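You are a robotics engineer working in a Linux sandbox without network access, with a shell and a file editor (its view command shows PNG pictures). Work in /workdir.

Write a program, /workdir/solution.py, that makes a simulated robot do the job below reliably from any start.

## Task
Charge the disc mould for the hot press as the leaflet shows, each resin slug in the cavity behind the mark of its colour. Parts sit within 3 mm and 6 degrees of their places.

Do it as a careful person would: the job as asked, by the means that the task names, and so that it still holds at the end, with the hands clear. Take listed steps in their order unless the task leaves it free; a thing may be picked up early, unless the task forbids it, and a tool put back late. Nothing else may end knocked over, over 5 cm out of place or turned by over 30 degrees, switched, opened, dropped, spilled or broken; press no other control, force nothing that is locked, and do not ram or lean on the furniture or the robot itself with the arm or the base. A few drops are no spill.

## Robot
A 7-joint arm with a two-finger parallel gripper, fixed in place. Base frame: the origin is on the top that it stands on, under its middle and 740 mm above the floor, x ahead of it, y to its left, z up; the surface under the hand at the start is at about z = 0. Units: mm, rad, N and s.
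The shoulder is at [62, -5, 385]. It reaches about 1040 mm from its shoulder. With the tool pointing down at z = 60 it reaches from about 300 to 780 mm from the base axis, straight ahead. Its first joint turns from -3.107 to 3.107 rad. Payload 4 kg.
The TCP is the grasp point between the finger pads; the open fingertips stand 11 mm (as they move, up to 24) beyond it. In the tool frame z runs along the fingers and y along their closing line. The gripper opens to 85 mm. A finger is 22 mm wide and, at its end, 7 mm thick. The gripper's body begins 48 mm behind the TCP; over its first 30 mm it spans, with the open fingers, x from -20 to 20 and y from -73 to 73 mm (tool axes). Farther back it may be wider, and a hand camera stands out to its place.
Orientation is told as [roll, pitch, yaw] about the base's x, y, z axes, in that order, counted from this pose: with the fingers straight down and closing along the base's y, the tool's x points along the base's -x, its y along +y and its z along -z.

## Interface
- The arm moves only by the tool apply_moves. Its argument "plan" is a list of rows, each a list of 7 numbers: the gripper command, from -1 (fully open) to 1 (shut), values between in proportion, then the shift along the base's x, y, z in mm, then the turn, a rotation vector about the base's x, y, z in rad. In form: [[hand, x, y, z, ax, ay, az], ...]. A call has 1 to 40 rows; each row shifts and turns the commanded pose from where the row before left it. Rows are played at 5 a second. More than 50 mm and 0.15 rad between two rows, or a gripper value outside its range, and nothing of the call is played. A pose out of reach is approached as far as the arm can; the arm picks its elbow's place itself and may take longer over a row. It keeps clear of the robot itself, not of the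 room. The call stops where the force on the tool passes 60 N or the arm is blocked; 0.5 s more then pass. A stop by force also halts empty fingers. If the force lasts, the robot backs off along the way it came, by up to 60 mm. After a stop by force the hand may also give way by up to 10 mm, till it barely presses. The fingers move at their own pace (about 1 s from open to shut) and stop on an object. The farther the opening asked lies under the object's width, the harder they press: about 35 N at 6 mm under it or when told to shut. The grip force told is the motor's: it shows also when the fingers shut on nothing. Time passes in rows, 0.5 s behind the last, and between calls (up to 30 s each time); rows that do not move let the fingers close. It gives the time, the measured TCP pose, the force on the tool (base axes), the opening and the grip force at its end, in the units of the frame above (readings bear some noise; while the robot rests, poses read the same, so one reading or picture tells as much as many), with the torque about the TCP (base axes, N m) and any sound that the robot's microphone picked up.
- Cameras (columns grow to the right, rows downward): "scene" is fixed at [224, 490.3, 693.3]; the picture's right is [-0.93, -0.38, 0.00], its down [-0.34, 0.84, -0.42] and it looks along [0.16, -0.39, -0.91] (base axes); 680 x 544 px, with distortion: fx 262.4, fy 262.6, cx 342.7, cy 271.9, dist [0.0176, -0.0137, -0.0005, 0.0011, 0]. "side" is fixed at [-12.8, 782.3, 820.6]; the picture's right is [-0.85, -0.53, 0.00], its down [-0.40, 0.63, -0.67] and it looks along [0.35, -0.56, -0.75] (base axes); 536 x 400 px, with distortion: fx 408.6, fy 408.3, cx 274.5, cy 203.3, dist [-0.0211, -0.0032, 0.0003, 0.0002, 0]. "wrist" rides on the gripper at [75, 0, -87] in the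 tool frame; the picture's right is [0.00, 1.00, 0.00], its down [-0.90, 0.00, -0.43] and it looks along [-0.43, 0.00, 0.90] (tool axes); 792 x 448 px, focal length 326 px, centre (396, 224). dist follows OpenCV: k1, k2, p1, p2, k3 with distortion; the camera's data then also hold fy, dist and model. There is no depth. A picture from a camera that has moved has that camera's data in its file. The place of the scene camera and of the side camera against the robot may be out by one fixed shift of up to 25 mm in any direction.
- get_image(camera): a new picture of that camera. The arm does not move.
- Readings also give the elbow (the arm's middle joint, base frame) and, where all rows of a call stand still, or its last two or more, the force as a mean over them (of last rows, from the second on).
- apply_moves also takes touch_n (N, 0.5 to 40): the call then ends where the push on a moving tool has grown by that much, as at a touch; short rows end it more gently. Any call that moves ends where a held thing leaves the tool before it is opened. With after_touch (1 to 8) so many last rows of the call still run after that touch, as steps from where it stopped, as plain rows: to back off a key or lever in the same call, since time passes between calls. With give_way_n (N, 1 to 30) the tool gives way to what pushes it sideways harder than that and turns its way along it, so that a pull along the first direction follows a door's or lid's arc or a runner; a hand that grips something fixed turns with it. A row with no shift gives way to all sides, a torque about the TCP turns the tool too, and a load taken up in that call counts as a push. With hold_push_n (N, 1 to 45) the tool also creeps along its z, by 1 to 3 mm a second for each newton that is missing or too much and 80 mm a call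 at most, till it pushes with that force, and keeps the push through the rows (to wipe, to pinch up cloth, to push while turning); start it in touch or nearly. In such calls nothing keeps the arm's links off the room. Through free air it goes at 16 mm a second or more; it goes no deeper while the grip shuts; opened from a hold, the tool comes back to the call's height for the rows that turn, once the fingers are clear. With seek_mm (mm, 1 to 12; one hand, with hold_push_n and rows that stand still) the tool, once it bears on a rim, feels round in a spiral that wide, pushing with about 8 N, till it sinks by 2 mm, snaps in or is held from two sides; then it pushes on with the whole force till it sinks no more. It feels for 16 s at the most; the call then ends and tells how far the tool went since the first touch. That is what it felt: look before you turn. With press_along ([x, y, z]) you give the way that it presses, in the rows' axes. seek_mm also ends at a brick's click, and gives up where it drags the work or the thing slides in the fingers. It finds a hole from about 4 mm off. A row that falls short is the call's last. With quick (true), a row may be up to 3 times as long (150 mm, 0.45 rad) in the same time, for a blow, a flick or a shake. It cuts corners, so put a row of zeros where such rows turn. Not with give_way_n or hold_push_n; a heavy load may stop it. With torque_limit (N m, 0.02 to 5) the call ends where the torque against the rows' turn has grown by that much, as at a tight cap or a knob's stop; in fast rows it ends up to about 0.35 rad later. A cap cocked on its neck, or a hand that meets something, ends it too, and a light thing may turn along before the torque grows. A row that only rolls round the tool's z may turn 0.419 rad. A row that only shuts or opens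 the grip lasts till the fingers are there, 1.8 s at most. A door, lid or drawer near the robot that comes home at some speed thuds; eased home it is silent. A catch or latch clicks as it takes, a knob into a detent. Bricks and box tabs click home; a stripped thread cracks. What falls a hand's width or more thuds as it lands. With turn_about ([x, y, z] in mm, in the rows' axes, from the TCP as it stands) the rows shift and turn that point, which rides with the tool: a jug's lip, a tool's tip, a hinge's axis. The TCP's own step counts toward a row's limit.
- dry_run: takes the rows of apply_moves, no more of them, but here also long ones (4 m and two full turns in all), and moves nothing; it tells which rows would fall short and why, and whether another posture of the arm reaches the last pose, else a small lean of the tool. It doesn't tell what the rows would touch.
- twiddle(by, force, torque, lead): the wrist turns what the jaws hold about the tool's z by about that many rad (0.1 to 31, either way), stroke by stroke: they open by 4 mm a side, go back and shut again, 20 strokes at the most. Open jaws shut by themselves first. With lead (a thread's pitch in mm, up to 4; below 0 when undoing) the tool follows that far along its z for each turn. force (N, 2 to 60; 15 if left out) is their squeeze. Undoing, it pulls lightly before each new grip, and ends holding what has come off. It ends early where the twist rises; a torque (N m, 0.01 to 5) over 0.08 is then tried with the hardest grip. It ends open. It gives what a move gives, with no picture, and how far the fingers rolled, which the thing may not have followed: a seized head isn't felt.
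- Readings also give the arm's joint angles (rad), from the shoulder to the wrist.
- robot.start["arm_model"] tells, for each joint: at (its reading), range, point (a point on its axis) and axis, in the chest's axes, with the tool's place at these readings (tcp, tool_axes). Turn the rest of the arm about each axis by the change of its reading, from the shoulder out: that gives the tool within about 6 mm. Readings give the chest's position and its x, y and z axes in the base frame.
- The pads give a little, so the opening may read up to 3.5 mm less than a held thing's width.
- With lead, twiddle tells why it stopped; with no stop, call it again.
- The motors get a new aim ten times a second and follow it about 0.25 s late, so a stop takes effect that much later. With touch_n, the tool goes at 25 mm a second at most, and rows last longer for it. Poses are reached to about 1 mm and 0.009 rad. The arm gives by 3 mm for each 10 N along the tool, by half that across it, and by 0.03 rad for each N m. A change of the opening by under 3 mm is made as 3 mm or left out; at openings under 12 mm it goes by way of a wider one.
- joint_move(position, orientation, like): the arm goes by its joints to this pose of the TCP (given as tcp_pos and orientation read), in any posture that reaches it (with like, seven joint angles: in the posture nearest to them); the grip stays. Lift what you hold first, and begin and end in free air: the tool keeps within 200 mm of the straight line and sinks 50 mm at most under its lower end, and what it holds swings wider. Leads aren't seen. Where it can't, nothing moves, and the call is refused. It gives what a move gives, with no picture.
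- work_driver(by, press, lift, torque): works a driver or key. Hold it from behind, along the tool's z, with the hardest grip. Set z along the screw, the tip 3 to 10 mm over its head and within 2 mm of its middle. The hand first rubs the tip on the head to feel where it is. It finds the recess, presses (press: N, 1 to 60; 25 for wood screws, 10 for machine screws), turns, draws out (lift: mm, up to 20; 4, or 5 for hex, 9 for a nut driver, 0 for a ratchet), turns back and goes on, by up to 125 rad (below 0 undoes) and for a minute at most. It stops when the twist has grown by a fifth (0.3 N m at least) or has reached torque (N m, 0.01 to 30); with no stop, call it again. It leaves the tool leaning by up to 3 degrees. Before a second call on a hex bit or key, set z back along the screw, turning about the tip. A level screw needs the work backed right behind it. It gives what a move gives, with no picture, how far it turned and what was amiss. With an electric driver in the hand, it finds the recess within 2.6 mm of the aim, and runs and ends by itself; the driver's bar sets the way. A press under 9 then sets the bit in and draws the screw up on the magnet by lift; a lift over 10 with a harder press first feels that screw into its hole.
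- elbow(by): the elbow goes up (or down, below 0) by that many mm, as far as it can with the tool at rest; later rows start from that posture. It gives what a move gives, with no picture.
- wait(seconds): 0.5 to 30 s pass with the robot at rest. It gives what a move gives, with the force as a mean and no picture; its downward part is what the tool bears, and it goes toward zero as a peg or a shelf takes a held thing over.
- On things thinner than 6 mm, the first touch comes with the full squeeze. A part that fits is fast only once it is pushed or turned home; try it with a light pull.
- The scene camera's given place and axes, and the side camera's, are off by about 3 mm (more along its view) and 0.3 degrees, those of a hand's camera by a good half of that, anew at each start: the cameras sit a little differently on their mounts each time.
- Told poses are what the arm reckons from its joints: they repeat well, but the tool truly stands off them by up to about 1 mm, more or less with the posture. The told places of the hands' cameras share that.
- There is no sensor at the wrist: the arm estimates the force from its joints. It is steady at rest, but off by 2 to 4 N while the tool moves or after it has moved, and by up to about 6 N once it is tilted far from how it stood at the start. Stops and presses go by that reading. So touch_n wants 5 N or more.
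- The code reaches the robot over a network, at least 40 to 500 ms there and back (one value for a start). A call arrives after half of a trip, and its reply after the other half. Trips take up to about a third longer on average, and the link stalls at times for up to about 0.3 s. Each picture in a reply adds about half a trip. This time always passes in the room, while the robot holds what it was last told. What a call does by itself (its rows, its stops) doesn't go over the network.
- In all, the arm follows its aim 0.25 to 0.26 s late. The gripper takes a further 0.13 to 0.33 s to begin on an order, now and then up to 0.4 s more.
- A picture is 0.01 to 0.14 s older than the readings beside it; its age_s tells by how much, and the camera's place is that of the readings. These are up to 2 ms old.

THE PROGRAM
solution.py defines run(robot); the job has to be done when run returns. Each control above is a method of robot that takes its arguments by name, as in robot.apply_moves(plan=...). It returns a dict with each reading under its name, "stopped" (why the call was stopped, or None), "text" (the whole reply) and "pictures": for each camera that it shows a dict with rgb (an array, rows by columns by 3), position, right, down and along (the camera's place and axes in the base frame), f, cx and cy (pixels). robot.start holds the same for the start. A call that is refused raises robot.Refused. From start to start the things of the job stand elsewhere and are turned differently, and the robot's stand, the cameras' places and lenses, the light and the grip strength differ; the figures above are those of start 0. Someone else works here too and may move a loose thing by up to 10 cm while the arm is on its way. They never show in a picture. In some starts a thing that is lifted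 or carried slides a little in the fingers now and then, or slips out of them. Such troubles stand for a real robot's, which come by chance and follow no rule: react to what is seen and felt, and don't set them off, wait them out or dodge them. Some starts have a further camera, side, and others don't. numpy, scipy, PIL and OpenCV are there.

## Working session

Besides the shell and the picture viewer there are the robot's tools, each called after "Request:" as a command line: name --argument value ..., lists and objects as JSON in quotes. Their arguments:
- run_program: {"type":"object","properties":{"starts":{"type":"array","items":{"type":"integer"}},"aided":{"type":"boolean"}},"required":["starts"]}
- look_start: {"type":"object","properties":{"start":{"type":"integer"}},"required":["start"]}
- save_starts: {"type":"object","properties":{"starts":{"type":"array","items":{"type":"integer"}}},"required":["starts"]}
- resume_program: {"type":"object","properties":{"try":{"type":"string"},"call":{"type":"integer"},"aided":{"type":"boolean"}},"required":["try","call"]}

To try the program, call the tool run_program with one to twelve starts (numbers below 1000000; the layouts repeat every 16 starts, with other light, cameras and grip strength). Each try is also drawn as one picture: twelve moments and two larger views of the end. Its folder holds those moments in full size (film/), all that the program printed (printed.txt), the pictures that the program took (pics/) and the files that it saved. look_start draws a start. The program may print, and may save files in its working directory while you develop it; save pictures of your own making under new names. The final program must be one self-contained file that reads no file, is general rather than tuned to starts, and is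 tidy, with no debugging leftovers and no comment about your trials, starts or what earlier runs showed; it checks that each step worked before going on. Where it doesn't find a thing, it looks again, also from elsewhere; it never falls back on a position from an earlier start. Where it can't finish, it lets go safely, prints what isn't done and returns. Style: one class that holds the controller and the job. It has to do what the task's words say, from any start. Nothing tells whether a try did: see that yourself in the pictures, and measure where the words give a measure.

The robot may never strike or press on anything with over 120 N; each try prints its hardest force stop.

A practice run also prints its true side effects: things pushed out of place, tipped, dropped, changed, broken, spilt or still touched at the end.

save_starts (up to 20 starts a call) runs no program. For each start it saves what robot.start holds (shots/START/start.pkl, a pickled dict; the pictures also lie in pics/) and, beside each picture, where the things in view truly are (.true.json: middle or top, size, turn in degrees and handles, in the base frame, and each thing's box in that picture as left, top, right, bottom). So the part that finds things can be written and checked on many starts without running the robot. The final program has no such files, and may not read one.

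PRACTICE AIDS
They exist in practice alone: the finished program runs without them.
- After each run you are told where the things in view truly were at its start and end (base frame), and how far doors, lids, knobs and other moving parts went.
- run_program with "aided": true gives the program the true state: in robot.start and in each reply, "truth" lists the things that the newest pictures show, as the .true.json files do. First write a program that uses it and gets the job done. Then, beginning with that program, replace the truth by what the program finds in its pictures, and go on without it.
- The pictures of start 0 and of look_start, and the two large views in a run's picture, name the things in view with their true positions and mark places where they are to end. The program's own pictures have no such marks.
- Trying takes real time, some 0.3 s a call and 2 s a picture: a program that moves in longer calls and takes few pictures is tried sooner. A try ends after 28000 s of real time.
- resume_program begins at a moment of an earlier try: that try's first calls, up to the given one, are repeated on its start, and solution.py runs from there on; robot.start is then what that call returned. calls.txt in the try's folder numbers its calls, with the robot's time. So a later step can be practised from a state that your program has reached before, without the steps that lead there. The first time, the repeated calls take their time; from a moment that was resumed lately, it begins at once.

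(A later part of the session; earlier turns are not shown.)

```bash
cd /workdir; cut -c1-260 runs/009_start32/log.txt; ls runs/009_start32
```

```text
  10.3 #2 swing [0.42 0.22 0.000 1.83 0.000 1.09 -0.42] [0.43 0.22 0.026 1.83 -0.003 1.09 -0.41] None
  43.2 #28 slug 0 slug@[307.6 448.0 16.6] y-3.9 t2.5 [205.2] 216 [1.06 0.91 0.28]
  43.2 #28 slug 25 slug@[307.2 448.2 16.8] y-42.3 t4.4 [206.2] 217 [1.06 0.91 0.28]
  43.2 #28 slug 90 slug@[308.0 448.8 21.5] y-50.2 t87.1 [72.4] 224 [1.07 0.92 0.28]
  43.2 #28 punch 0 punch@[307.7 448.2 25.4] y4.0 t0.9 [187.5] 286 [1.06 0.91 0.28]
  43.2 #28 punch 20 punch@[306.3 453.0 25.9] y-45.2 t24.3 [190.4] 318 [1.06 0.91 0.28]
  43.2 #28 punch 83 punch@[303.7 450.7 22.6] y165.1 t82.4 [102.0] 366 [0.51 0.53 0.48]
  43.2 #28 punch 180 punch@[309.7 449.9 23.5] y179.3 t174.5 [220.8] 328 [1.06 0.91 0.28]
  43.2 #28 slug 0 slug@[379.8 447.9 15.8] y-0.9 t6.5 [81.1] 189 [0.82 0.84 0.88]
  43.2 #28 slug 25 slug@[380.0 441.5 22.7] y92.3 t25.2 [129.3] 220 [0.82 0.84 0.88]
  43.2 #28 slug 90 slug@[381.8 454.9 22.4] y-44.0 t93.3 [65.7] 225 [0.76 0.77 0.80]
  43.2 #28 punch 0 punch@[380.0 448.0 22.8] y1.8 t0.4 [231.1] 285 [0.83 0.85 0.89]
  43.2 #28 punch 20 punch@[381.7 446.7 22.7] y141.0 t9.3 [216.8] 272 [0.83 0.84 0.89]
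  43.2 #28 punch 83 punch@[382.3 446.9 25.5] y-103.5 t82.4 [99.1] 364 [0.61 0.63 0.65]
  43.2 #28 punch 180 punch@[380.8 446.6 24.2] y178.0 t176.1 [206.4] 333 [0.82 0.84 0.88]
  43.2 #28 slug 0 slug@[379.8 514.4 16.1] y-0.8 t3.6 [109.7] 219 [0.87 0.89 0.93]
  43.2 #28 slug 25 slug@[375.7 510.4 22.5] y47.2 t23.3 [124.4] 232 [0.88 0.89 0.93]
  43.2 #28 slug 90 slug@[382.6 520.6 24.4] y-147.2 t95.2 [76.9] 233 [0.87 0.89 0.92]
  43.2 #28 punch 0 punch@[379.9 514.3 22.9] y4.7 t0.5 [235.3] 288 [0.89 0.91 0.96]
  43.2 #28 punch 20 punch@[382.5 514.5 22.6] y169.6 t11.3 [212.5] 278 [0.89 0.91 0.96]
  43.2 #28 punch 83 punch@[380.0 513.2 26.6] y-107.7 t85.2 [103.9] 368 [0.52 0.54 0.57]
  43.2 #28 punch 180 punch@[380.4 515.4 25.5] y-179.4 t175.9 [198.0] 329 [0.88 0.90 0.94]
  43.2 #28 slug 0 slug@[379.9 381.9 15.8] y-0.6 t4.9 [101.7] 213 [0.80 0.81 0.84]
  43.2 #28 slug 25 slug@[383.5 377.4 25.3] y135.6 t19.2 [127.1] 220 [0.80 0.81 0.84]
  43.2 #28 slug 90 slug@[380.5 374.9 24.7] y109.2 t87.1 [73.9] 233 [0.80 0.81 0.84]
  43.2 #28 punch 0 punch@[379.9 382.1 22.6] y-5.0 t0.2 [236.1] 296 [0.81 0.82 0.85]
  43.2 #28 punch 20 punch@[380.1 383.5 23.3] y-85.9 t5.9 [239.7] 305 [0.80 0.81 0.84]
  43.2 #28 punch 83 punch@[380.2 381.3 23.0] y-74.9 t84.1 [109.3] 366 [0.46 0.47 0.49]
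  43.2 #28 punch 180 punch@[380.3 380.4 24.9] y180.0 t178.8 [194.7] 348 [0.80 0.81 0.84]
  43.2 #28 slug 0 slug@[320.7 529.3 16.3] y2.9 t1.0 [181.3] 197 [0.30 0.48 0.88]
  43.2 #28 slug 25 slug@[321.2 530.2 16.7] y-129.8 t6.5 [184.7] 204 [0.30 0.48 0.88]
  43.2 #28 slug 90 slug@[319.9 525.2 23.2] y-18.0 t88.3 [68.7] 226 [0.30 0.47 0.84]
  43.2 #28 punch 0 punch@[322.0 529.4 24.5] y3.2 t6.1 [168.2] 267 [0.31 0.51 0.89]
  43.2 #28 punch 20 punch@[322.8 527.4 23.6] y-44.9 t13.6 [147.5] 251 [0.31 0.50 0.89]
  43.2 #28 punch 83 punch@[317.4 528.7 21.7] y167.1 t81.3 [84.6] 325 [0.43 0.49 0.54]
  43.2 #28 punch 180 punch@[318.8 528.6 21.6] y178.8 t171.9 [169.6] 273 [0.31 0.48 0.87]
  43.2 #28 slug 0 slug@[308.1 382.5 17.3] y-1.1 t0.5 [185.0] 209 [0.32 0.64 0.43]
  43.2 #28 slug 25 slug@[307.1 383.2 17.6] y-44.3 t8.7 [188.5] 219 [0.32 0.64 0.44]
  43.2 #28 slug 90 slug@[307.6 385.1 22.6] y-32.0 t91.2 [74.9] 232 [0.32 0.64 0.44]
  43.2 #28 punch 0 punch@[307.8 383.6 24.8] y1.4 t8.4 [165.6] 280 [0.33 0.65 0.46]
  43.2 #28 punch 20 punch@[306.0 386.5 24.5] y-44.3 t16.9 [179.2] 315 [0.34 0.65 0.46]
  43.2 #28 punch 83 punch@[310.2 385.0 22.7] y-90.2 t81.5 [95.3] 361 [0.34 0.46 0.44]
  43.2 #28 punch 180 punch@[306.4 382.8 19.4] y177.7 t173.9 [182.7] 270 [0.33 0.63 0.44]
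  43.2 #28 slug 0 slug@[307.6 580.3 17.4] y3.4 t0.9 [194.6] 220 [0.32 0.33 0.35]
  43.2 #28 slug 25 slug@[307.3 580.1 17.6] y52.5 t10.6 [184.2] 219 [0.32 0.33 0.34]
  43.2 #28 slug 90 slug@[307.9 576.0 22.4] y-44.7 t87.3 [85.9] 232 [0.28 0.28 0.29]
  43.2 #28 punch 0 punch@[308.1 579.5 25.5] y2.1 t4.4 [135.5] 312 [0.35 0.35 0.38]
  43.2 #28 punch 20 punch@[310.2 577.4 23.3] y-46.4 t19.2 [126.5] 282 [0.39 0.39 0.40]
  43.2 #28 punch 83 punch@[308.4 576.4 24.0] y-40.8 t81.7 [102.6] 359 [0.32 0.33 0.35]
  43.2 #28 punch 180 punch@[307.9 578.0 20.9] y-178.3 t176.8 [136.4] 282 [0.32 0.33 0.35]
  43.2 #28 slug 0 slug@[395.9 641.3 8.65] y-0.5 t8.9 [62.3] 152 [0.71 0.73 0.77]
  43.2 #28 slug 25 slug@[394.5 639.4 10.5] y-179.6 t34.3 [83.3] 175 [0.79 0.81 0.84]
  43.2 #28 slug 90 slug@[393.2 639.3 12.2] y-3.6 t89.1 [62.2] 174 [0.66 0.67 0.68]
  43.2 #28 punch 0 punch@[391.2 641.3 14.2] y1.7 t4.4 [90.5] 221 [0.78 0.80 0.83]
  43.2 #28 punch 20 punch@[394.4 645.9 13.2] y-134.9 t23.6 [113.9] 228 [0.79 0.81 0.84]
  43.2 #28 punch 83 punch@[392.9 640.6 16.9] y118.0 t85.3 [155.8] 280 [0.51 0.52 0.52]
  43.2 #28 punch 180 punch@[394.1 639.5 13.8] y-179.8 t179.9 [107.4] 260 [0.71 0.73 0.77]
  74.7 #34 confirm liner@[219.6 -97.2 21.6] y104.6 t0.4 0.97 [0.77 0.61 0.27]
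  74.7 #34 confirm block@[303.8 -75.7 33.8] y104.5 t0.2 0.98 [1.05 1.06 1.10]
  74.7 #35 plan liner True 7.98 T[-6.12 0.000 14.7] tilt -24 [-0.87 295.8 36.3 0.19 0.38 -0.45] [0.89 428.4 35.7 -0.26 0.32 0.68]
  81.8 #39 confirm liner@[219.0 -95.9 20.9] y104.5 t0.2 0.96 [0.90 0.73 0.33]
  84.4 #42 confirm liner@[219.5 -97.1 21.1] y104.5 t0.4 0.95 [0.89 0.72 0.33]
  89.8 #45 gripped 49.9 32.1 [-0.78 -0.12 0.026 -0.001 0.002 -0.002] [-2.40 0.70 0.000]
  91.7 #46 lifted 49.9 [-2.50 0.000 -2.40] [0.16 -0.25 -0.29] [-1.48 0.081 0.63 -0.001 0.002 -0.002]
 100.3 #49 in hand liner@[329.6 202.5 115.3] y-89.8 t0.5 [0.65 0.45 -0.29 -0.007 0.004 0.002] 0.88
 102.4 #52 in hand liner@[329.3 201.8 102.5] y-89.8 t0.3 [-0.37 -0.042 -0.065 -0.003 0.000 -0.000] 0.87
 102.4 #52 align [0.27 -0.26 -0.53 0.002 0.004 -0.003] target [0.000 0.000 0.000 0.000 0.000 0.000] 0.000 [0.000 2.70 -2.80] [0.70 0.81 -0.28 1.91 0.59 0.90 0.16]
 108.5 #54 lowered 9.45 0.68 [-0.17 -0.24 10.1 -0.002 -0.004 0.003] [1.70 3.90 -1.70] [-0.52 -0.11 -0.10]
 118.9 #63 seated? liner@[329.1 201.3 20.5] y-90.1 t0.4 [-0.21 0.34 0.26 0.001 -0.002 -0.002] 0.95 [0.86 0.70 0.31]
 125.2 #69 confirm block@[303.6 -75.2 33.6] y104.5 t0.7 0.99 [1.02 1.04 1.07]
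 125.2 #69 confirm plate@[387.8 -53.2 25.0] y104.6 t0.4 0.98 [0.90 0.28 0.23]
 125.2 #70 plan block True 2.00 T[-0.34 0.000 15.4] tilt -8 [-0.42 283.7 49.0 0.10 0.099 -0.89] [0.74 362.4 49.7 -0.11 0.091 0.83]
 130.7 #74 confirm block@[303.7 -75.6 33.9] y104.5 t0.4 0.99 [1.06 1.08 1.12]
 133.2 #77 confirm block@[303.7 -75.5 33.8] y104.5 t0.0 0.98 [1.06 1.07 1.11]
 137.9 #80 gripped 49.9 32.7 [-0.77 0.028 1.59 0.003 -0.001 -0.002] [-1.90 -0.40 1.40]
 139.7 #81 lifted 49.9 [-1.90 -1.30 -6.20] [0.17 -0.48 -0.050] [-0.47 0.13 1.49 0.005 0.003 0.000]
 148.7 #84 in hand block@[328.4 202.1 126.0] y-90.3 t0.2 [0.58 0.94 -0.19 0.004 0.001 0.005] 0.92
 150.7 #87 in hand block@[327.4 200.8 115.0] y-89.8 t0.2 [-0.22 -0.64 0.16 -0.002 -0.001 -0.001] 0.93
 150.7 #87 align [1.73 0.090 -1.69 0.001 -0.001 -0.002] target [0.000 0.000 0.000 0.000 0.000 0.000] 0.000 [-0.20 0.90 -4.10] [0.50 0.65 -0.33 2.13 0.58 0.57 0.28]
 152.8 #90 in hand block@[328.7 201.1 114.5] y-89.9 t0.2 [0.25 -0.012 -0.022 0.000 -0.000 0.000] 0.94
 152.8 #90 align [0.44 -0.17 -1.17 0.001 -0.001 -0.002] target [0.000 0.000 0.000 0.000 0.000 0.000] 0.000 [-0.80 1.20 -4.90] [0.50 0.65 -0.33 2.13 0.58 0.57 0.28]
 159.7 #92 lowered 0.000 0.37 [-0.44 0.37 0.37 -0.001 0.002 0.002] [1.50 1.40 0.10] [-0.22 -0.030 -0.060]
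 170.6 #101 seated? block@[328.9 201.3 34.7] y-89.9 t1.2 [-0.47 0.13 0.32 0.000 0.034 0.000] 0.94 [0.98 1.00 1.04]
 176.1 #107 slug 0 slug@[307.8 448.3 16.9] y-2.1 t2.1 [109.5] 114 [1.07 0.92 0.28]
 176.1 #107 slug 25 slug@[307.2 447.8 17.0] y44.2 t7.7 [95.6] 102 [1.07 0.92 0.27]
 176.1 #107 slug 90 slug@[306.6 448.3 18.7] y57.5 t102.0 [58.5] 107 [1.07 0.92 0.31]
 176.1 #107 punch 0 punch@[309.4 452.6 23.7] y0.1 t2.8 [91.6] 150 [1.08 0.93 0.34]
 176.1 #107 punch 20 punch@[309.1 450.9 23.2] y45.3 t12.7 [79.1] 119 [1.08 0.93 0.32]
 176.1 #107 punch 83 punch@[300.7 441.9 20.6] y53.8 t76.6 [69.1] 176 [1.06 0.92 0.33]
 176.1 #107 punch 180 punch@[306.9 449.6 20.5] y-179.8 t176.3 [92.0] 142 [1.07 0.92 0.29]
 176.1 #107 confirm slug2@[307.9 382.2 16.7] y-47.0 t1.9 0.91 [0.29 0.64 0.42]
 176.1 #107 confirm slug3@[320.9 529.6 16.8] y-133.3 t3.8 0.94 [0.29 0.49 0.90]
 176.1 #107 confirm punch0@[380.1 447.6 22.5] y-1.3 t1.0 0.80 [0.80 0.82 0.87]
 176.1 #107 confirm punch1@[379.7 514.6 23.9] y1.6 t1.5 0.83 [0.82 0.85 0.89]
 176.1 #107 confirm punch2@[380.0 382.5 23.1] y-85.3 t0.5 0.62 [0.90 0.93 1.00]
 176.1 #108 plan slug True 2.42 T[0.000 0.000 22.3] tilt -0 [1.06 524.4 39.2 0.005 0.037 -0.13] [0.76 379.9 52.0 0.014 0.015 0.84]
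 180.8 #112 confirm slug0@[308.1 448.4 17.5] y-3.4 t2.6 0.96 [1.08 0.92 0.24]
 183.2 #115 confirm slug0@[308.1 448.4 17.4] y-2.5 t2.4 0.96 [0.95 0.79 0.23]
 187.8 #118 gripped 28.3 33.5 [-1.22 -0.63 1.65 0.003 0.001 0.002] [-3.40 0.40 0.30]
 189.6 #119 lifted 28.3 [-1.20 1.90 -0.30] [-0.29 -0.18 -0.27] [-1.02 -0.23 2.35 0.002 0.001 0.003]
 193.3 #122 in hand slug0@[327.1 261.4 114.3] y35.4 t5.3 [-0.86 -0.43 1.18 -0.001 0.093 0.000] 0.86
 195.9 #125 in hand slug0@[326.9 260.5 66.6] y35.7 t5.2 [0.37 -0.31 0.028 -0.001 -0.089 -0.000] 0.77
 195.9 #125 align [1.99 -1.93 -2.05 0.090 0.007 -0.002] target [-0.11 -0.53 -0.19 0.001 -0.000 -0.002] 0.89 [-1.20 0.20 -0.10] [0.60 0.78 -0.31 2.03 0.58 0.50 0.25]
 198.0 #128 in hand slug0@[327.5 260.5 67.6] y36.0 t1.1 [0.63 0.006 -0.26 -0.001 0.004 0.000] 0.87
 198.0 #128 align [1.23 0.60 -2.82 -0.003 0.001 0.000] target [0.066 0.27 0.16 0.001 -0.000 0.001] 0.89 [-0.30 2.10 -0.80] [0.52 0.76 -0.33 2.09 0.59 0.39 0.29]
 200.2 #131 in hand slug0@[327.6 260.6 67.6] y36.0 t1.1 [-0.079 0.10 -0.043 -0.001 0.000 0.000] 0.86
 200.2 #131 align [1.20 0.61 -2.78 -0.002 0.001 0.000] target [0.087 0.048 0.037 0.001 -0.000 0.000] 0.89 [-0.30 2.20 -0.90] [0.52 0.76 -0.33 2.09 0.59 0.39 0.29]
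 202.7 #133 lowered 18.0 2.54 [-0.60 -0.61 20.6 0.006 -0.004 -0.002] [4.10 1.60 -0.90] [-0.080 -0.040 0.060]
 205.8 #137 in hand slug0@[327.0 260.4 67.0] y36.0 t1.0 [-0.14 -0.16 -0.090 -0.001 0.000 0.000] 0.86
 205.8 #137 align [1.74 0.53 -2.22 -0.002 0.002 0.000] target [-0.062 -0.22 -0.081 0.000 -0.000 -0.000] 0.89 [-0.70 0.30 -1.80] [0.52 0.76 -0.33 2.10 0.59 0.38 0.28]
 207.9 #140 in hand slug0@[327.0 260.4 67.0] y35.9 t1.0 [0.005 -0.018 -0.041 -0.001 -0.001 0.000] 0.85
 207.9 #140 align [1.77 0.51 -2.26 -0.002 0.003 0.000] target [0.002 0.005 -0.007 0.000 -0.000 -0.000] 0.90 [-0.70 0.30 -1.80] [0.52 0.76 -0.33 2.10 0.59 0.38 0.28]
 209.9 #143 in hand slug0@[327.0 260.6 67.0] y36.0 t0.9 [0.11 -0.005 -0.004 -0.001 0.000 0.000] 0.86
 209.9 #143 align [1.78 0.49 -2.25 -0.002 0.003 0.000] target [-0.018 0.091 0.001 0.000 -0.000 -0.000] 0.89 [-0.70 0.30 -1.80] [0.52 0.76 -0.33 2.10 0.59 0.38 0.28]
 212.5 #145 lowered 18.2 2.30 [-0.68 -0.59 20.4 0.004 -0.005 0.001] [1.20 0.90 0.50] [0.070 -0.19 0.010]
 222.4 #154 seated? slug0@[328.6 261.2 29.6] y-89.9 t0.9 [0.86 0.73 0.29]
 229.1 #160 slug 0 slug@[307.6 580.1 17.5] y0.6 t2.1 [105.6] 115 [0.28 0.29 0.30]
 229.1 #160 slug 25 slug@[307.6 580.0 17.2] y-134.4 t2.9 [104.2] 115 [0.28 0.29 0.30]
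 229.1 #160 slug 90 slug@[305.7 580.7 22.9] y102.2 t94.6 [43.5] 115 [0.30 0.31 0.32]
 229.1 #160 punch 0 punch@[309.1 584.0 22.1] y-3.6 t3.3 [70.6] 128 [0.31 0.32 0.33]
 229.1 #160 punch 20 punch@[309.2 581.5 19.3] y87.8 t17.6 [76.9] 120 [0.30 0.31 0.32]
 229.1 #160 punch 83 punch@[311.7 584.2 24.3] y-120.0 t79.8 [47.7] 184 [0.44 0.46 0.49]
 229.1 #160 punch 180 punch@[306.5 581.6 18.5] y178.0 t175.7 [83.1] 139 [0.29 0.29 0.31]
 229.1 #160 confirm slug3@[320.6 528.9 16.4] y-127.6 t1.7 0.94 [0.24 0.45 0.86]
 229.1 #160 confirm punch1@[379.6 514.5 24.0] y4.4 t1.2 0.74 [0.90 0.93 0.98]
 229.1 #160 confirm punch3@[392.9 640.3 17.4] y130.0 t82.2 0.57 [0.66 0.65 0.65]
 229.1 #161 plan slug True 2.16 T[0.000 0.000 22.3] tilt -0 [1.17 618.5 39.7 -0.004 -0.037 -0.10] [0.68 351.9 51.9 0.010 0.012 0.075]
 234.7 #165 confirm slug1@[307.4 579.6 15.7] y4.8 t3.2 0.90 [0.27 0.27 0.28]
 237.3 #168 confirm slug1@[307.9 580.3 17.3] y-2.1 t2.6 0.88 [0.25 0.26 0.27]
 241.7 #171 gripped 28.8 32.5 [-2.15 -0.78 2.52 0.002 -0.001 -0.002] [-1.20 1.40 0.60]
 243.6 #172 lifted 28.8 [0.50 1.40 -0.40] [-0.10 0.000 -0.12] [-2.05 -0.28 3.42 0.002 -0.001 -0.002]
 249.0 #175 in hand slug1@[325.9 220.6 113.4] y-19.7 t0.9 [-1.50 -1.69 1.54 0.000 0.100 0.000] 0.78
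 251.7 #178 in hand slug1@[327.0 220.6 66.9] y-19.9 t0.8 [0.14 -0.070 0.17 -0.001 0.003 0.000] 0.77
 251.7 #178 align [1.79 0.56 -2.60 -0.006 0.003 0.000] target [0.081 -0.14 -0.30 0.000 -0.000 0.000] 0.91 [0.40 -0.80 -0.90] [0.57 0.71 -0.15 2.17 0.30 0.30 -0.22]
 253.7 #181 in hand slug1@[326.5 220.4 67.1] y-19.9 t0.9 [-0.36 -0.13 -0.23 -0.001 0.001 0.000] 0.77
 253.7 #181 align [1.77 0.54 -2.63 0.002 -0.001 -0.000] target [-0.38 -0.058 0.10 0.000 -0.000 -0.000] 0.90 [0.40 -0.10 -1.10] [0.58 0.71 -0.15 2.16 0.30 0.32 -0.22]
 255.8 #184 in hand slug1@[326.5 220.5 67.0] y-19.9 t0.9 [0.044 -0.024 0.041 -0.001 0.001 0.000] 0.77
 255.8 #184 align [1.80 0.52 -2.65 0.002 -0.001 -0.000] target [0.027 0.025 -0.068 0.000 -0.000 0.000] 0.90 [0.40 -0.10 -1.10] [0.58 0.71 -0.15 2.16 0.30 0.32 -0.22]
 258.3 #186 lowered 16.7 2.74 [-1.00 -0.22 19.4 -0.003 -0.000 0.000] [0.90 -0.90 -0.60] [-0.080 -0.64 0.14]
 261.4 #190 in hand slug1@[326.6 221.3 65.7] y-19.9 t0.6 [0.50 0.020 0.65 -0.000 0.008 0.000] 0.83
 261.4 #190 align [1.94 -0.11 -1.10 -0.003 0.005 0.000] target [0.038 0.060 0.27 0.001 -0.000 0.000] 0.89 [0.60 2.00 -3.40] [0.58 0.72 -0.15 2.16 0.30 0.32 -0.22]
 263.4 #193 in hand slug1@[326.5 221.3 66.2] y-19.9 t0.7 [0.13 -0.002 0.43 0.001 -0.002 -0.000] 0.80
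 263.4 #193 align [2.19 -0.066 -1.59 -0.002 0.003 0.000] target [0.18 0.14 -0.021 0.000 -0.000 -0.001] 0.91 [-0.10 1.90 -3.30] [0.58 0.71 -0.15 2.16 0.30 0.32 -0.22]
 265.5 #196 in hand slug1@[326.5 221.4 66.2] y-19.9 t0.7 [-0.030 -0.052 -0.006 0.001 0.000 -0.000] 0.80
 265.5 #196 align [2.15 -0.040 -1.62 -0.003 0.002 0.000] target [0.015 0.020 -0.026 0.000 -0.000 -0.000] 0.90 [-0.10 1.80 -3.30] [0.58 0.71 -0.15 2.16 0.30 0.32 -0.22]
 268.3 #198 lowered 15.7 3.39 [-0.85 -0.26 19.1 0.000 -0.003 0.000] [2.80 0.000 -0.40] [-0.18 -0.080 0.14]
 271.4 #202 in hand slug1@[326.6 221.0 66.9] y-19.9 t0.7 [0.13 -0.006 0.42 0.000 0.002 -0.000] 0.78
 271.4 #202 align [2.09 0.48 -2.51 -0.005 0.003 0.000] target [0.008 0.063 -0.21 -0.000 -0.000 0.000] 0.90 [-0.70 0.90 -1.70] [0.58 0.71 -0.15 2.16 0.30 0.32 -0.22]
 273.4 #205 in hand slug1@[326.6 220.9 66.8] y-19.9 t0.8 [-0.049 -0.021 0.076 0.001 -0.001 -0.000] 0.78
 273.4 #205 align [2.10 0.51 -2.46 -0.004 0.001 0.000] target [0.005 0.019 -0.023 0.000 -0.000 -0.000] 0.89 [-0.70 0.90 -1.60] [0.58 0.71 -0.15 2.16 0.30 0.32 -0.22]
 275.5 #208 in hand slug1@[326.6 220.9 66.8] y-19.9 t0.8 [0.013 0.019 -0.017 0.000 0.000 -0.000] 0.78
 275.5 #208 align [2.08 0.52 -2.49 -0.004 0.001 0.000] target [-0.007 -0.001 -0.018 0.000 -0.000 -0.000] 0.89 [-0.60 1.00 -1.60] [0.58 0.71 -0.15 2.16 0.30 0.32 -0.22]
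 278.3 #210 lowered 15.3 2.81 [-1.18 -0.32 18.1 0.004 -0.005 0.000] [1.50 1.40 1.30] [-0.21 -0.26 0.050]
 281.4 #214 in hand slug1@[326.6 220.4 67.1] y-19.9 t0.8 [-0.33 -0.077 -0.13 -0.000 -0.000 0.000] 0.76
 281.4 #214 align [2.03 1.04 -2.75 -0.004 0.001 0.000] target [-0.026 -0.031 -0.015 0.000 -0.000 0.000] 0.90 [-1.50 1.70 0.10] [0.58 0.71 -0.15 2.16 0.30 0.32 -0.22]
 283.5 #217 in hand slug1@[327.1 221.4 67.1] y-19.9 t0.8 [0.33 0.15 -0.27 0.000 0.001 -0.000] 0.80
 283.5 #217 align [1.55 0.13 -2.76 -0.005 0.001 0.000] target [0.049 0.086 0.036 0.000 -0.000 0.000] 0.89 [-0.80 1.20 0.30] [0.58 0.71 -0.15 2.16 0.30 0.32 -0.22]
 285.5 #220 in hand slug1@[327.2 221.4 67.2] y-19.9 t0.8 [-0.001 -0.065 -0.10 0.000 0.001 -0.000] 0.80
 285.5 #220 align [1.51 0.087 -2.84 -0.005 0.001 0.000] target [0.015 -0.008 0.018 0.000 -0.000 -0.000] 0.90 [-0.90 1.30 0.30] [0.58 0.71 -0.15 2.16 0.30 0.32 -0.22]
 288.5 #222 lowered 15.8 3.23 [-0.91 -0.19 19.0 -0.004 -0.002 0.000] [2.70 0.000 1.00] [-0.42 -0.20 -0.23]
calls.txt
film
film.png
log.txt
pics
printed.txt
solution.py
```

```bash
cd /workdir; grep -E "plan|lowered|dry|stopped|unwind|lost|not near|route|gripped|sound" runs/009_start33/log.txt | cut -c1-230; tail -8 runs/009_start33/log.txt | cut -c1-230
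```

```text
  71.8 #35 plan liner True 14.1 T[-86.1 0.000 14.2] tilt -40 [0.92 269.2 35.7 -0.34 0.61 0.51] [1.15 533.1 35.3 -0.29 0.63 0.42]
  86.0 #45 gripped 50.0 41.0 [-0.58 -0.80 -1.85 -0.000 -0.002 -0.000] [-0.30 2.90 3.50]
 104.5 #60 lowered 11.0 0.016 [-0.056 -0.18 11.0 -0.000 0.003 0.002] [-0.90 -0.90 7.00] [0.52 0.11 0.43]
 123.4 #76 plan block True 3.63 T[-1.67 0.000 16.7] tilt -24 [-0.82 285.4 50.0 0.32 0.27 -0.90] [0.98 393.7 50.1 -0.23 0.35 0.59]
 136.2 #86 gripped 50.0 41.7 [-1.36 -1.13 -1.90 -0.001 0.000 0.002] [-1.20 -0.50 3.20]
 160.1 #101 stopped stopped in row 27: the force on the tool changed by as much as was asked; the commanded pose now lies on the row's line, as far along as the tool got [279.4 202.9 49.7] [2.00 0.000 -1.30]
 160.1 #101 lowered 0.000 1.03 [0.028 0.33 1.03 0.005 -0.002 0.002] [2.00 0.000 -1.30] [0.15 -0.25 0.33]
 177.9 #117 plan slug True 2.56 T[0.000 0.000 22.3] tilt -0 [1.15 503.5 38.8 0.005 0.042 -0.12] [0.86 343.9 51.5 0.012 0.011 0.72]
 189.5 #127 gripped 28.4 41.9 [-1.62 0.099 0.020 -0.001 0.003 0.000] [1.20 0.60 -0.10]
 204.1 #142 lowered 20.8 0.52 [-0.30 -0.086 21.3 -0.006 -0.004 0.000] [2.90 1.60 0.50] [-0.21 -0.010 0.15]
 221.1 #158 plan slug True 2.45 T[0.000 0.000 22.3] tilt -0 [1.24 659.4 38.6 0.005 0.048 -0.37] [0.78 314.7 51.4 0.010 0.012 0.11]
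 232.9 #168 gripped 28.8 42.1 [-1.13 -0.41 0.23 -0.003 0.000 -0.004] [1.20 1.10 1.70]
 248.9 #183 lowered 21.1 0.23 [-0.84 -0.72 21.4 -0.001 0.005 0.000] [-0.50 -0.30 2.00] [0.010 0.050 0.18]
 264.1 #199 plan slug True 2.24 T[0.000 0.000 22.3] tilt -0 [1.08 436.1 39.1 0.009 0.017 -0.51] [0.68 288.1 51.6 0.011 0.013 0.10]
 276.2 #209 gripped 28.4 41.7 [-0.65 -0.16 -0.12 -0.002 0.004 -0.000] [2.10 0.10 1.10]
 287.0 #218 lowered 21.2 -0.20 [-0.41 0.15 21.0 -0.003 -0.003 -0.001] [1.90 -0.50 -0.80] [-0.080 0.080 0.010]
 302.9 #234 plan slug True 3.73 T[0.000 0.000 22.3] tilt -0 [1.20 560.5 38.6 0.009 0.029 -0.31] [0.56 264.7 51.4 0.009 0.014 1.00]
 314.7 #244 gripped 28.8 42.2 [-1.36 1.15 -1.21 -0.004 0.003 -0.001] [-0.80 0.10 -0.20]
 331.3 #259 lowered 20.6 -0.11 [-0.33 -0.048 20.5 -0.009 -0.002 0.000] [2.40 -2.70 2.70] [0.060 0.17 0.12]
 348.8 #275 plan punch True 0.26 T[0.000 0.000 25.3] tilt -0 [1.07 572.3 47.5 0.021 -0.023 0.20] [0.86 343.1 77.9 0.014 0.008 0.53]
 359.2 #285 gripped 33.5 42.1 [-0.26 0.12 0.14 -0.006 0.000 0.000] [-0.20 1.20 1.70]
 370.8 #294 stopped stopped in row 7: the force on the tool changed by as much as was asked; the commanded pose now lies on the row's line, as far along as the tool got [278.9 257.0 73.0] [0.70 0.80 -0.10]
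 370.8 #294 lowered 0.000 0.35 [-0.56 0.51 0.35 0.001 -0.008 0.001] [0.70 0.80 -0.10] [-0.10 -0.10 0.12]
 385.9 #310 plan punch True 0.18 T[0.000 0.000 25.3] tilt -0 [1.02 515.6 47.7 0.011 -0.022 0.21] [0.78 314.5 77.7 0.011 0.010 0.45]
 396.8 #320 gripped 33.5 41.6 [-0.30 -0.21 -0.29 -0.002 0.011 -0.002] [-1.50 1.20 1.30]
 408.3 #329 stopped stopped in row 7: the force on the tool changed by as much as was asked; the commanded pose now lies on the row's line, as far along as the tool got [279.8 218.0 74.4] [1.90 1.20 1.20]
 408.3 #329 lowered 0.000 0.96 [0.42 0.34 0.96 -0.001 0.007 0.000] [1.90 1.20 1.20] [-0.14 0.30 -0.070]
 417.2 #338 seated? punch1@[279.2 221.6 53.1] y-90.0 t3.5 [0.065 0.51 0.51 0.034 0.034 -0.000] 0.73 [0.80 0.82 0.87]
 424.1 #344 slug 0 slug@[479.9 501.1 6.93] y-0.5 t4.0 [47.3] 103 [0.85 0.86 0.90]
 424.1 #344 slug 25 slug@[478.2 504.3 11.4] y132.4 t28.7 [55.5] 115 [0.85 0.86 0.90]
 424.1 #344 slug 90 slug@[478.9 508.3 15.9] y-71.8 t91.9 [35.7] 116 [0.85 0.86 0.89]
 424.1 #344 punch 0 punch@[479.5 502.4 16.6] y-4.4 t3.4 [105.5] 135 [0.86 0.88 0.91]
 424.1 #344 punch 20 punch@[477.4 504.8 15.8] y-40.9 t15.6 [91.6] 137 [0.86 0.87 0.90]
 424.1 #344 punch 83 punch@[476.1 502.3 14.7] y177.9 t83.7 [47.8] 190 [0.82 0.83 0.84]
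 424.1 #344 punch 180 punch@[478.9 504.5 13.8] y174.5 t173.0 [117.9] 175 [0.85 0.87 0.90]
```

```bash
cd /workdir; ls; wc -l dev/src/*; cat dev/build.sh; cat dev/src/a_head.py dev/src/b_geo.py
```

```text
__pycache__
data
dev
pics
runs
shots
solution.py
start0
   68 dev/src/a_head.py
  179 dev/src/b_geo.py
  301 dev/src/c_see.py
  199 dev/src/d_move.py
  140 dev/src/e_plan.py
  237 dev/src/f_job.py
   34 dev/src/z_debug.py
 1158 total
cd /workdir/dev/src; cat a_head.py b_geo.py c_see.py d_move.py e_plan.py f_job.py z_debug.py > /workdir/solution.py; python -m py_compile /workdir/solution.py
"""Charge the disc mould: liner, cavity block, four slugs, four punches, pressure plate.

Everything is found by fitting edge models of the parts to pictures of the wrist camera.
Grips and routes are chosen by checking a model of the hand against the things found.
Lengths are in mm, angles in rad, poses are 4 x 4 matrices in the robot's base frame.
"""
import heapq
from functools import lru_cache
from itertools import count as counter, product
from types import SimpleNamespace as Item

import cv2
import numpy as np
from numpy.linalg import inv, norm
from scipy.spatial.transform import Rotation

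UP = np.array([0.0, 0.0, 1.0])
TOOL_DOWN = np.diag([-1.0, 1.0, -1.0])  # the tool's axes at orientation (0, 0, 0)

CAMERA_OUTWARD = np.diag([1.0, -1.0, -1.0])
UPPER_ARM, FOREARM, HAND_LENGTH = 421.0, 314.0, 309.5
WRIST_RANGE = (258.0, 712.0)            # distances from the shoulder at which the elbow works well
HOVER = 85.0                            # height from which a part or its seat is approached
# Poses from which the wrist camera sees the whole top: TCP, heading, outward tilt.
SURVEY = (((400, 150, 340), 180, 0), ((400, -150, 310), 180, 0), ((330, -130, 310), -90, 0),
          ((330, 150, 310), -90, 0), ((330, 400, 310), -90, 0), ((330, 580, 290), -90, 17),
          ((420, 500, 310), 180, 0), ((300, 420, 310), 90, 0))

PINS = (-89.0, 89.0)                    # along the bolster, from its middle
CAVITIES = (-60.0, -20.0, 20.0, 60.0)
BOLSTER_HEIGHT = 20.0
PIN_HEIGHT = 72.0                       # above the bolster
MARKS_ROW = -38.4                       # across the bolster, from the line of the pins
RACK_HEIGHT = 20.0                      # of the feet that the plates wait on
HEIGHT = {"liner": 2.0, "block": 26.0, "plate": 10.0, "slug": 16.0, "punch": 30.0}
WIDTH = {"liner": 50.0, "block": 50.0, "plate": 50.0, "slug": 29.0, "punch": 34.0}
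SEAT = {"liner": 0.0, "block": 2.0, "plate": 48.0, "slug": 2.0, "punch": 18.0}  # undersides, above the bolster
NAME = {"liner": "brass liner", "block": "cavity block", "plate": "pressure plate", "slug": "slug", "punch": "punch"}
ROUND = ("slug", "punch")
# The ways a round part can rest: kind, tilt, height of its middle, step between headings to try (degrees).
ATTITUDES = (("slug", 0, 8, 360), ("slug", 25, 10, 45), ("slug", 90, 14.5, 15), ("punch", 0, 15, 360),
             ("punch", 20, 16, 45), ("punch", 83, 16, 15), ("punch", 180, 15, 360))

# How far a fit may shift (x, y, z) and turn (about x, y, z) a thing from where it was believed.
LEVEL = (8, 8, 0.05, 0.001, 0.001, 0.1)
RESTING = (8, 8, 1.5, 0.02, 0.02, 0.1)
ANYHOW = (8, 8, 6, 0.4, 0.4, 0.4)
IN_HAND = (6, 0.5, 2, 0.01, 0.15, 0.01)  # in the tool's axes


class MouldCharger:
    def __init__(self, robot):
        self.robot = robot
        self.held = self.grasp = None   # the part in the fingers, and its pose in the tool's axes
        self.command = -1.0             # what the fingers were last told
        self.mount = np.eye(4)          # how the wrist camera truly sits against its told pose
        self.take(robot.start)
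        self.aim = self.tool            # the pose that the rows so far add up to
        first_joint = robot.start["arm_model"]["point"][0]
        self.shoulder = np.add(robot.start["chest position"], (first_joint[0], first_joint[1], 0))
        self.bolster, self.tray, self.rack, self.leaflet = map(self.model, ("bolster", "tray", "rack", "leaflet"))
        self.parts = [self.model(kind) for kind in ["liner", "block"] + ["slug"] * 4 + ["punch"] * 4 + ["plate"]]
        self.block = self.parts[1]
        for index, part in enumerate(self.parts[2:-1]):
            part.cavity = index % 4
        self.things = [self.model("stand", np.eye(4)), self.bolster, self.tray, self.rack, self.leaflet] + self.parts
        self.marks = []

    # ------------------------------------------------------------------ geometry

    @staticmethod
    def frame(place=(0, 0, 0), turn=(0, 0, 0)):
        pose = np.eye(4)
        pose[:3, :3] = cv2.Rodrigues(np.array(turn, float))[0]
        pose[:3, 3] = place
        return pose

    @staticmethod
    def apply(pose, points):
        return np.asarray(points, float) @ pose[:3, :3].T + pose[:3, 3]

    @staticmethod
    def change(start, end):
        """The shift and the turn (base axes) that lead from one pose to another."""
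        turn = Rotation.from_matrix(end[:3, :3] @ start[:3, :3].T).as_rotvec()
        return np.r_[end[:3, 3] - start[:3, 3], turn]

    @classmethod
    def moved(cls, pose, shift, turn=(0, 0, 0)):
        """The pose shifted, and turned about its own origin, in base axes."""
        result = cls.frame(turn=turn) @ pose
        result[:3, 3] = pose[:3, 3] + shift
        return result

    @staticmethod
    def solid(corners, normals):
        """A convex body, kept as the slabs that enclose its corners."""
        corners, normals = np.array(corners, float), np.array(normals, float)
        span = corners @ normals.T
        return Item(corners=corners, normals=normals, low=span.min(0), high=span.max(0))

    @classmethod
    def box(cls, xs, ys, zs):
        return cls.solid(list(product(xs, ys, zs)), np.eye(3))

    @classmethod
    def drum(cls, radius, zs, x=0.0, y=0.0):
        around = [np.array([np.cos(a), np.sin(a), 0]) for a in np.arange(16) * np.pi / 8]
        return cls.solid([radius * way + (x, y, z) for way in around for z in zs], around[:8] + [UP])

    @staticmethod
    def line(start, end, spacing=5.0):
        """Edge samples: place, direction, and how far the edge is sunk below the surface."""
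        start, end = np.array(start, float), np.array(end, float)
        count = max(2, int(norm(end - start) / spacing))
        way = (end - start) / norm(end - start)
        return [[*(start + (end - start) * (i + 0.5) / count), *way, 0] for i in range(count)]

    @staticmethod
    def circle(radius, z, x=0.0, sunk=0.0):
        count = max(10, int(2.2 * radius))
        return [[x + radius * np.cos(a), radius * np.sin(a), z - sunk, -np.sin(a), np.cos(a), 0, sunk]
                for a in np.arange(count) * 2 * np.pi / count]

    @classmethod
    def rectangle(cls, length, width, z, x=0.0, y=0.0):
        corners = [(x + i * length / 2, y + j * width / 2, z) for i, j in ((1, 1), (-1, 1), (-1, -1), (1, -1))]
        return [sample for i in range(4) for sample in cls.line(corners[i - 1], corners[i])]

    @classmethod
    def model(cls, kind, pose=None):
        """A thing with its bodies and its visible edges. Parts have their origin in their middle,
        boards on their top face; x runs along whatever is long, z along whatever is round."""
        top = HEIGHT.get(kind, 0.0) / 2
        walls, edges = [], []
        if kind == "bolster":
            solids = [cls.box((-110, 110), (-50, 50), (-BOLSTER_HEIGHT, 0))]
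            solids += [cls.drum(5, (0, PIN_HEIGHT), x) for x in PINS]
            edges = cls.rectangle(220, 100, 0) + cls.rectangle(171.3, 18.8, 0, y=MARKS_ROW)
            edges += [sample for x in PINS for sample in cls.circle(3.05, PIN_HEIGHT, x)]
        elif kind == "tray":
            solids, edges = [cls.box((-130, 130), (-70, 70), (-8, 0))], cls.rectangle(260, 140, 0)
        elif kind == "rack":
            solids, edges = [cls.box((-115, 115), (-117.5, 117.5), (-8, 0))], cls.rectangle(230, 235, 0)
            solids += [cls.box((x - 5, x + 5), (y - 22, y + 22), (0, RACK_HEIGHT - 8))
                       for x in (-80, 80) for y in (-87, 0, 87)]
        elif kind == "leaflet":
            corners = [(x, y, z) for x in (-210, 210) for y, z in ((-100, 0), (-100, 4), (49, 266), (97, 0))]
            solids = [cls.solid(corners, [(1, 0, 0), (0, 1, 0), UP, (0, -0.869, 0.494)])]
            rows = ((-96.5, 10), (-31, 125), (34, 238))
            edges = [sample for row in rows for sample in cls.line((-200, *row), (200, *row), 12)]
            edges += [sample for x in range(-200, 201, 100) for sample in cls.line((x, *rows[0]), (x, *rows[2]), 12)]
        elif kind == "stand":
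            solids = [cls.box((-85, 120), (-125, 215), (60, 100)), cls.drum(105, (0, 66)),
                      cls.drum(50, (100, 440), 60), cls.drum(45, (100, 900), -60, 170)]
        elif kind in ROUND:
            walls = [(14.4, -top, top)] if kind == "slug" else [(14.5, -top, 5), (16.8, 5, top)]
            solids = [cls.drum(radius, (low, high)) for radius, low, high in walls]
            edges = cls.circle(14.3, 0.3 - top) + cls.circle(walls[-1][0] - 0.2, top - 0.3)
            edges += cls.circle(16.8, 5) if kind == "punch" else []
        else:
            solids, edges = [cls.box((-101, 101), (-25, 25), (-top, top))], cls.rectangle(202, 50, top)
            edges += [sample for x in PINS for sample in cls.circle(5.4, top, x, 0.5)]
            if kind == "block":
                edges += [sample for x in CAVITIES for sample in cls.circle(15.1, top, x, 1.0)]
        corners = np.vstack([body.corners for body in solids])
        skin = corners if walls else np.array(list(product(np.linspace(-101, 101, 26), range(-25, 26, 10), (-top, top))))
        return Item(kind=kind, pose=pose, solids=solids, corners=corners, size=norm(corners, axis=1).max(), skin=skin,
                    walls=walls, edges=np.array(edges, float), top=top, cavity=None, seated=False)

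    @staticmethod
    def fingertip(opening):
        """How far the fingertips stand beyond the TCP; the fingers swing on links."""
        return np.sqrt(57.5 ** 2 - (opening / 2 - 5.5) ** 2) - 33

    @classmethod
    @lru_cache(maxsize=None)
    def hand(cls, opening):
        """Points on the hand's pieces in the tool's axes; the pieces that the camera sees come first."""
        def piece(xs, quad, spacing, radius=np.inf):
            a, b, c, d = np.array(quad, float)
            counts = [int(length / spacing) + 2 for length in (xs[1] - xs[0], norm(b - a), norm(d - a))]
            grid = np.array(list(product(*(np.linspace(0, 1, count) for count in counts))))
            s, t, u = grid[((grid == 0) | (grid == 1)).any(1)].T[:, :, None]
            points = np.c_[xs[0] + s * (xs[1] - xs[0]), (a + t * (b - a)) * (1 - u) + (d + t * (c - d)) * u]
            points[:, :2] /= np.maximum(1, norm(points[:, :2], axis=1, keepdims=True) / radius)
            return points

        def slab(xs, half, near, far, spacing, radius=np.inf):
            return piece(xs, [(-half, near), (half, near), (half, far), (-half, far)], spacing, radius)

        y, z = opening / 2, cls.fingertip(opening)
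        finger = [piece((-11, 11), [(y, z), (y + 7.5, z), (y + 8, z - 38), (y, z - 38)], 5),
                  piece((-13.5, 13.5), [(y + 8, z - 18), (y + 33, z - 49), (y + 26, z - 58), (y + 2, z - 48)], 7),
                  piece((-13.5, 13.5), [(y + 33, z - 49), (70, -78), (54, -86), (y + 19, z - 54)], 9),
                  piece((-19.5, 19.5), [(y + 1, z - 41), (y + 14, z - 46), (20, -80), (6, -75)], 7)]
        return finger + [points * (1, -1, 1) for points in finger] + [
            slab((-20, 20), 37.5, -48, -78, 7), slab((-42, 42), 42, -78, -150, 9, 42),
            slab((60, 100), 18, -84, -120, 8), slab((40, 82), 47, -145, -185, 12),
            slab((-62, -40), 20, -95, -140, 10), slab((-48, 48), 48, -150, -360, 20, 48)]

    @classmethod
    @lru_cache(maxsize=None)
    def pad_edges(cls):
        """The edges of the fully open finger pads that the wrist camera sees, in the tool's axes."""
        ends = [((9.3, 44.3, 9.3), (9.3, 48.3, 9.3)), ((-6, 42.6, 10.8), (6, 42.6, 10.8)),
                ((-10.7, 42.6, 5), (-10.7, 42.6, -21)), ((11, 49.4, 7), (11, 49.4, -1)),
                ((11, 44.15, 5), (11, 44.15, -24)), ((11, 45, -27.1), (11, 49, -27.1))]
        return np.vstack([cls.line(*np.multiply(pair, (1, side, 1)), 1.5) for pair in ends for side in (-1, 1)])

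    def present(self, *but):
        return [thing for thing in self.things
                if thing.pose is not None and not any(thing is other for other in but)]

    def gap(self, points, things, enough=30.0):
        """The least distance from the points to the things, as far as it is under `enough`."""
        least = enough
        for thing in things:
            local = (points - thing.pose[:3, 3]) @ thing.pose[:3, :3]
            local = local[((local > thing.corners.min(0) - least) & (local < thing.corners.max(0) + least)).all(1)]
            for body in thing.solids if len(local) else ():
                along = local @ body.normals.T
                least = min(least, np.maximum(along - body.high, body.low - along).max(1).min())
        return least

    def first_hit(self, starts, ends, things, inset=0.0):
        """For each stretch from a start to an end, the fraction at which it meets a thing (1: nowhere)."""
        ends = np.asarray(ends, float)
        starts = np.broadcast_to(starts, ends.shape)
        ways, first = ends - starts, np.ones(len(ends))
        for thing in things:
            offsets = starts - thing.pose[:3, 3]
            nearest = np.clip(-(offsets * ways).sum(1) / (ways * ways).sum(1), 0, 1)
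            near = np.flatnonzero(norm(offsets + nearest[:, None] * ways, axis=1) < thing.size)
            for body in thing.solids if len(near) else ():
                normals = thing.pose[:3, :3] @ body.normals.T
                at, rate = offsets[near] @ normals, ways[near] @ normals + 1e-9
                low, high = (body.low + inset - at) / rate, (body.high - inset - at) / rate
                enter, leave = np.minimum(low, high).max(1), np.maximum(low, high).min(1)
                first[near] = np.minimum(first[near], np.where((enter < leave) & (leave > 0), enter, 1))
        return first

    def ground(self, places, *but):
        """The height of whatever would bear a thing set down at these places."""
        below = np.atleast_2d(places)[:, :3] * (1, 1, 0)
        return 300 * (1 - self.first_hit(below + 300 * UP, below, self.present(*but)))
```

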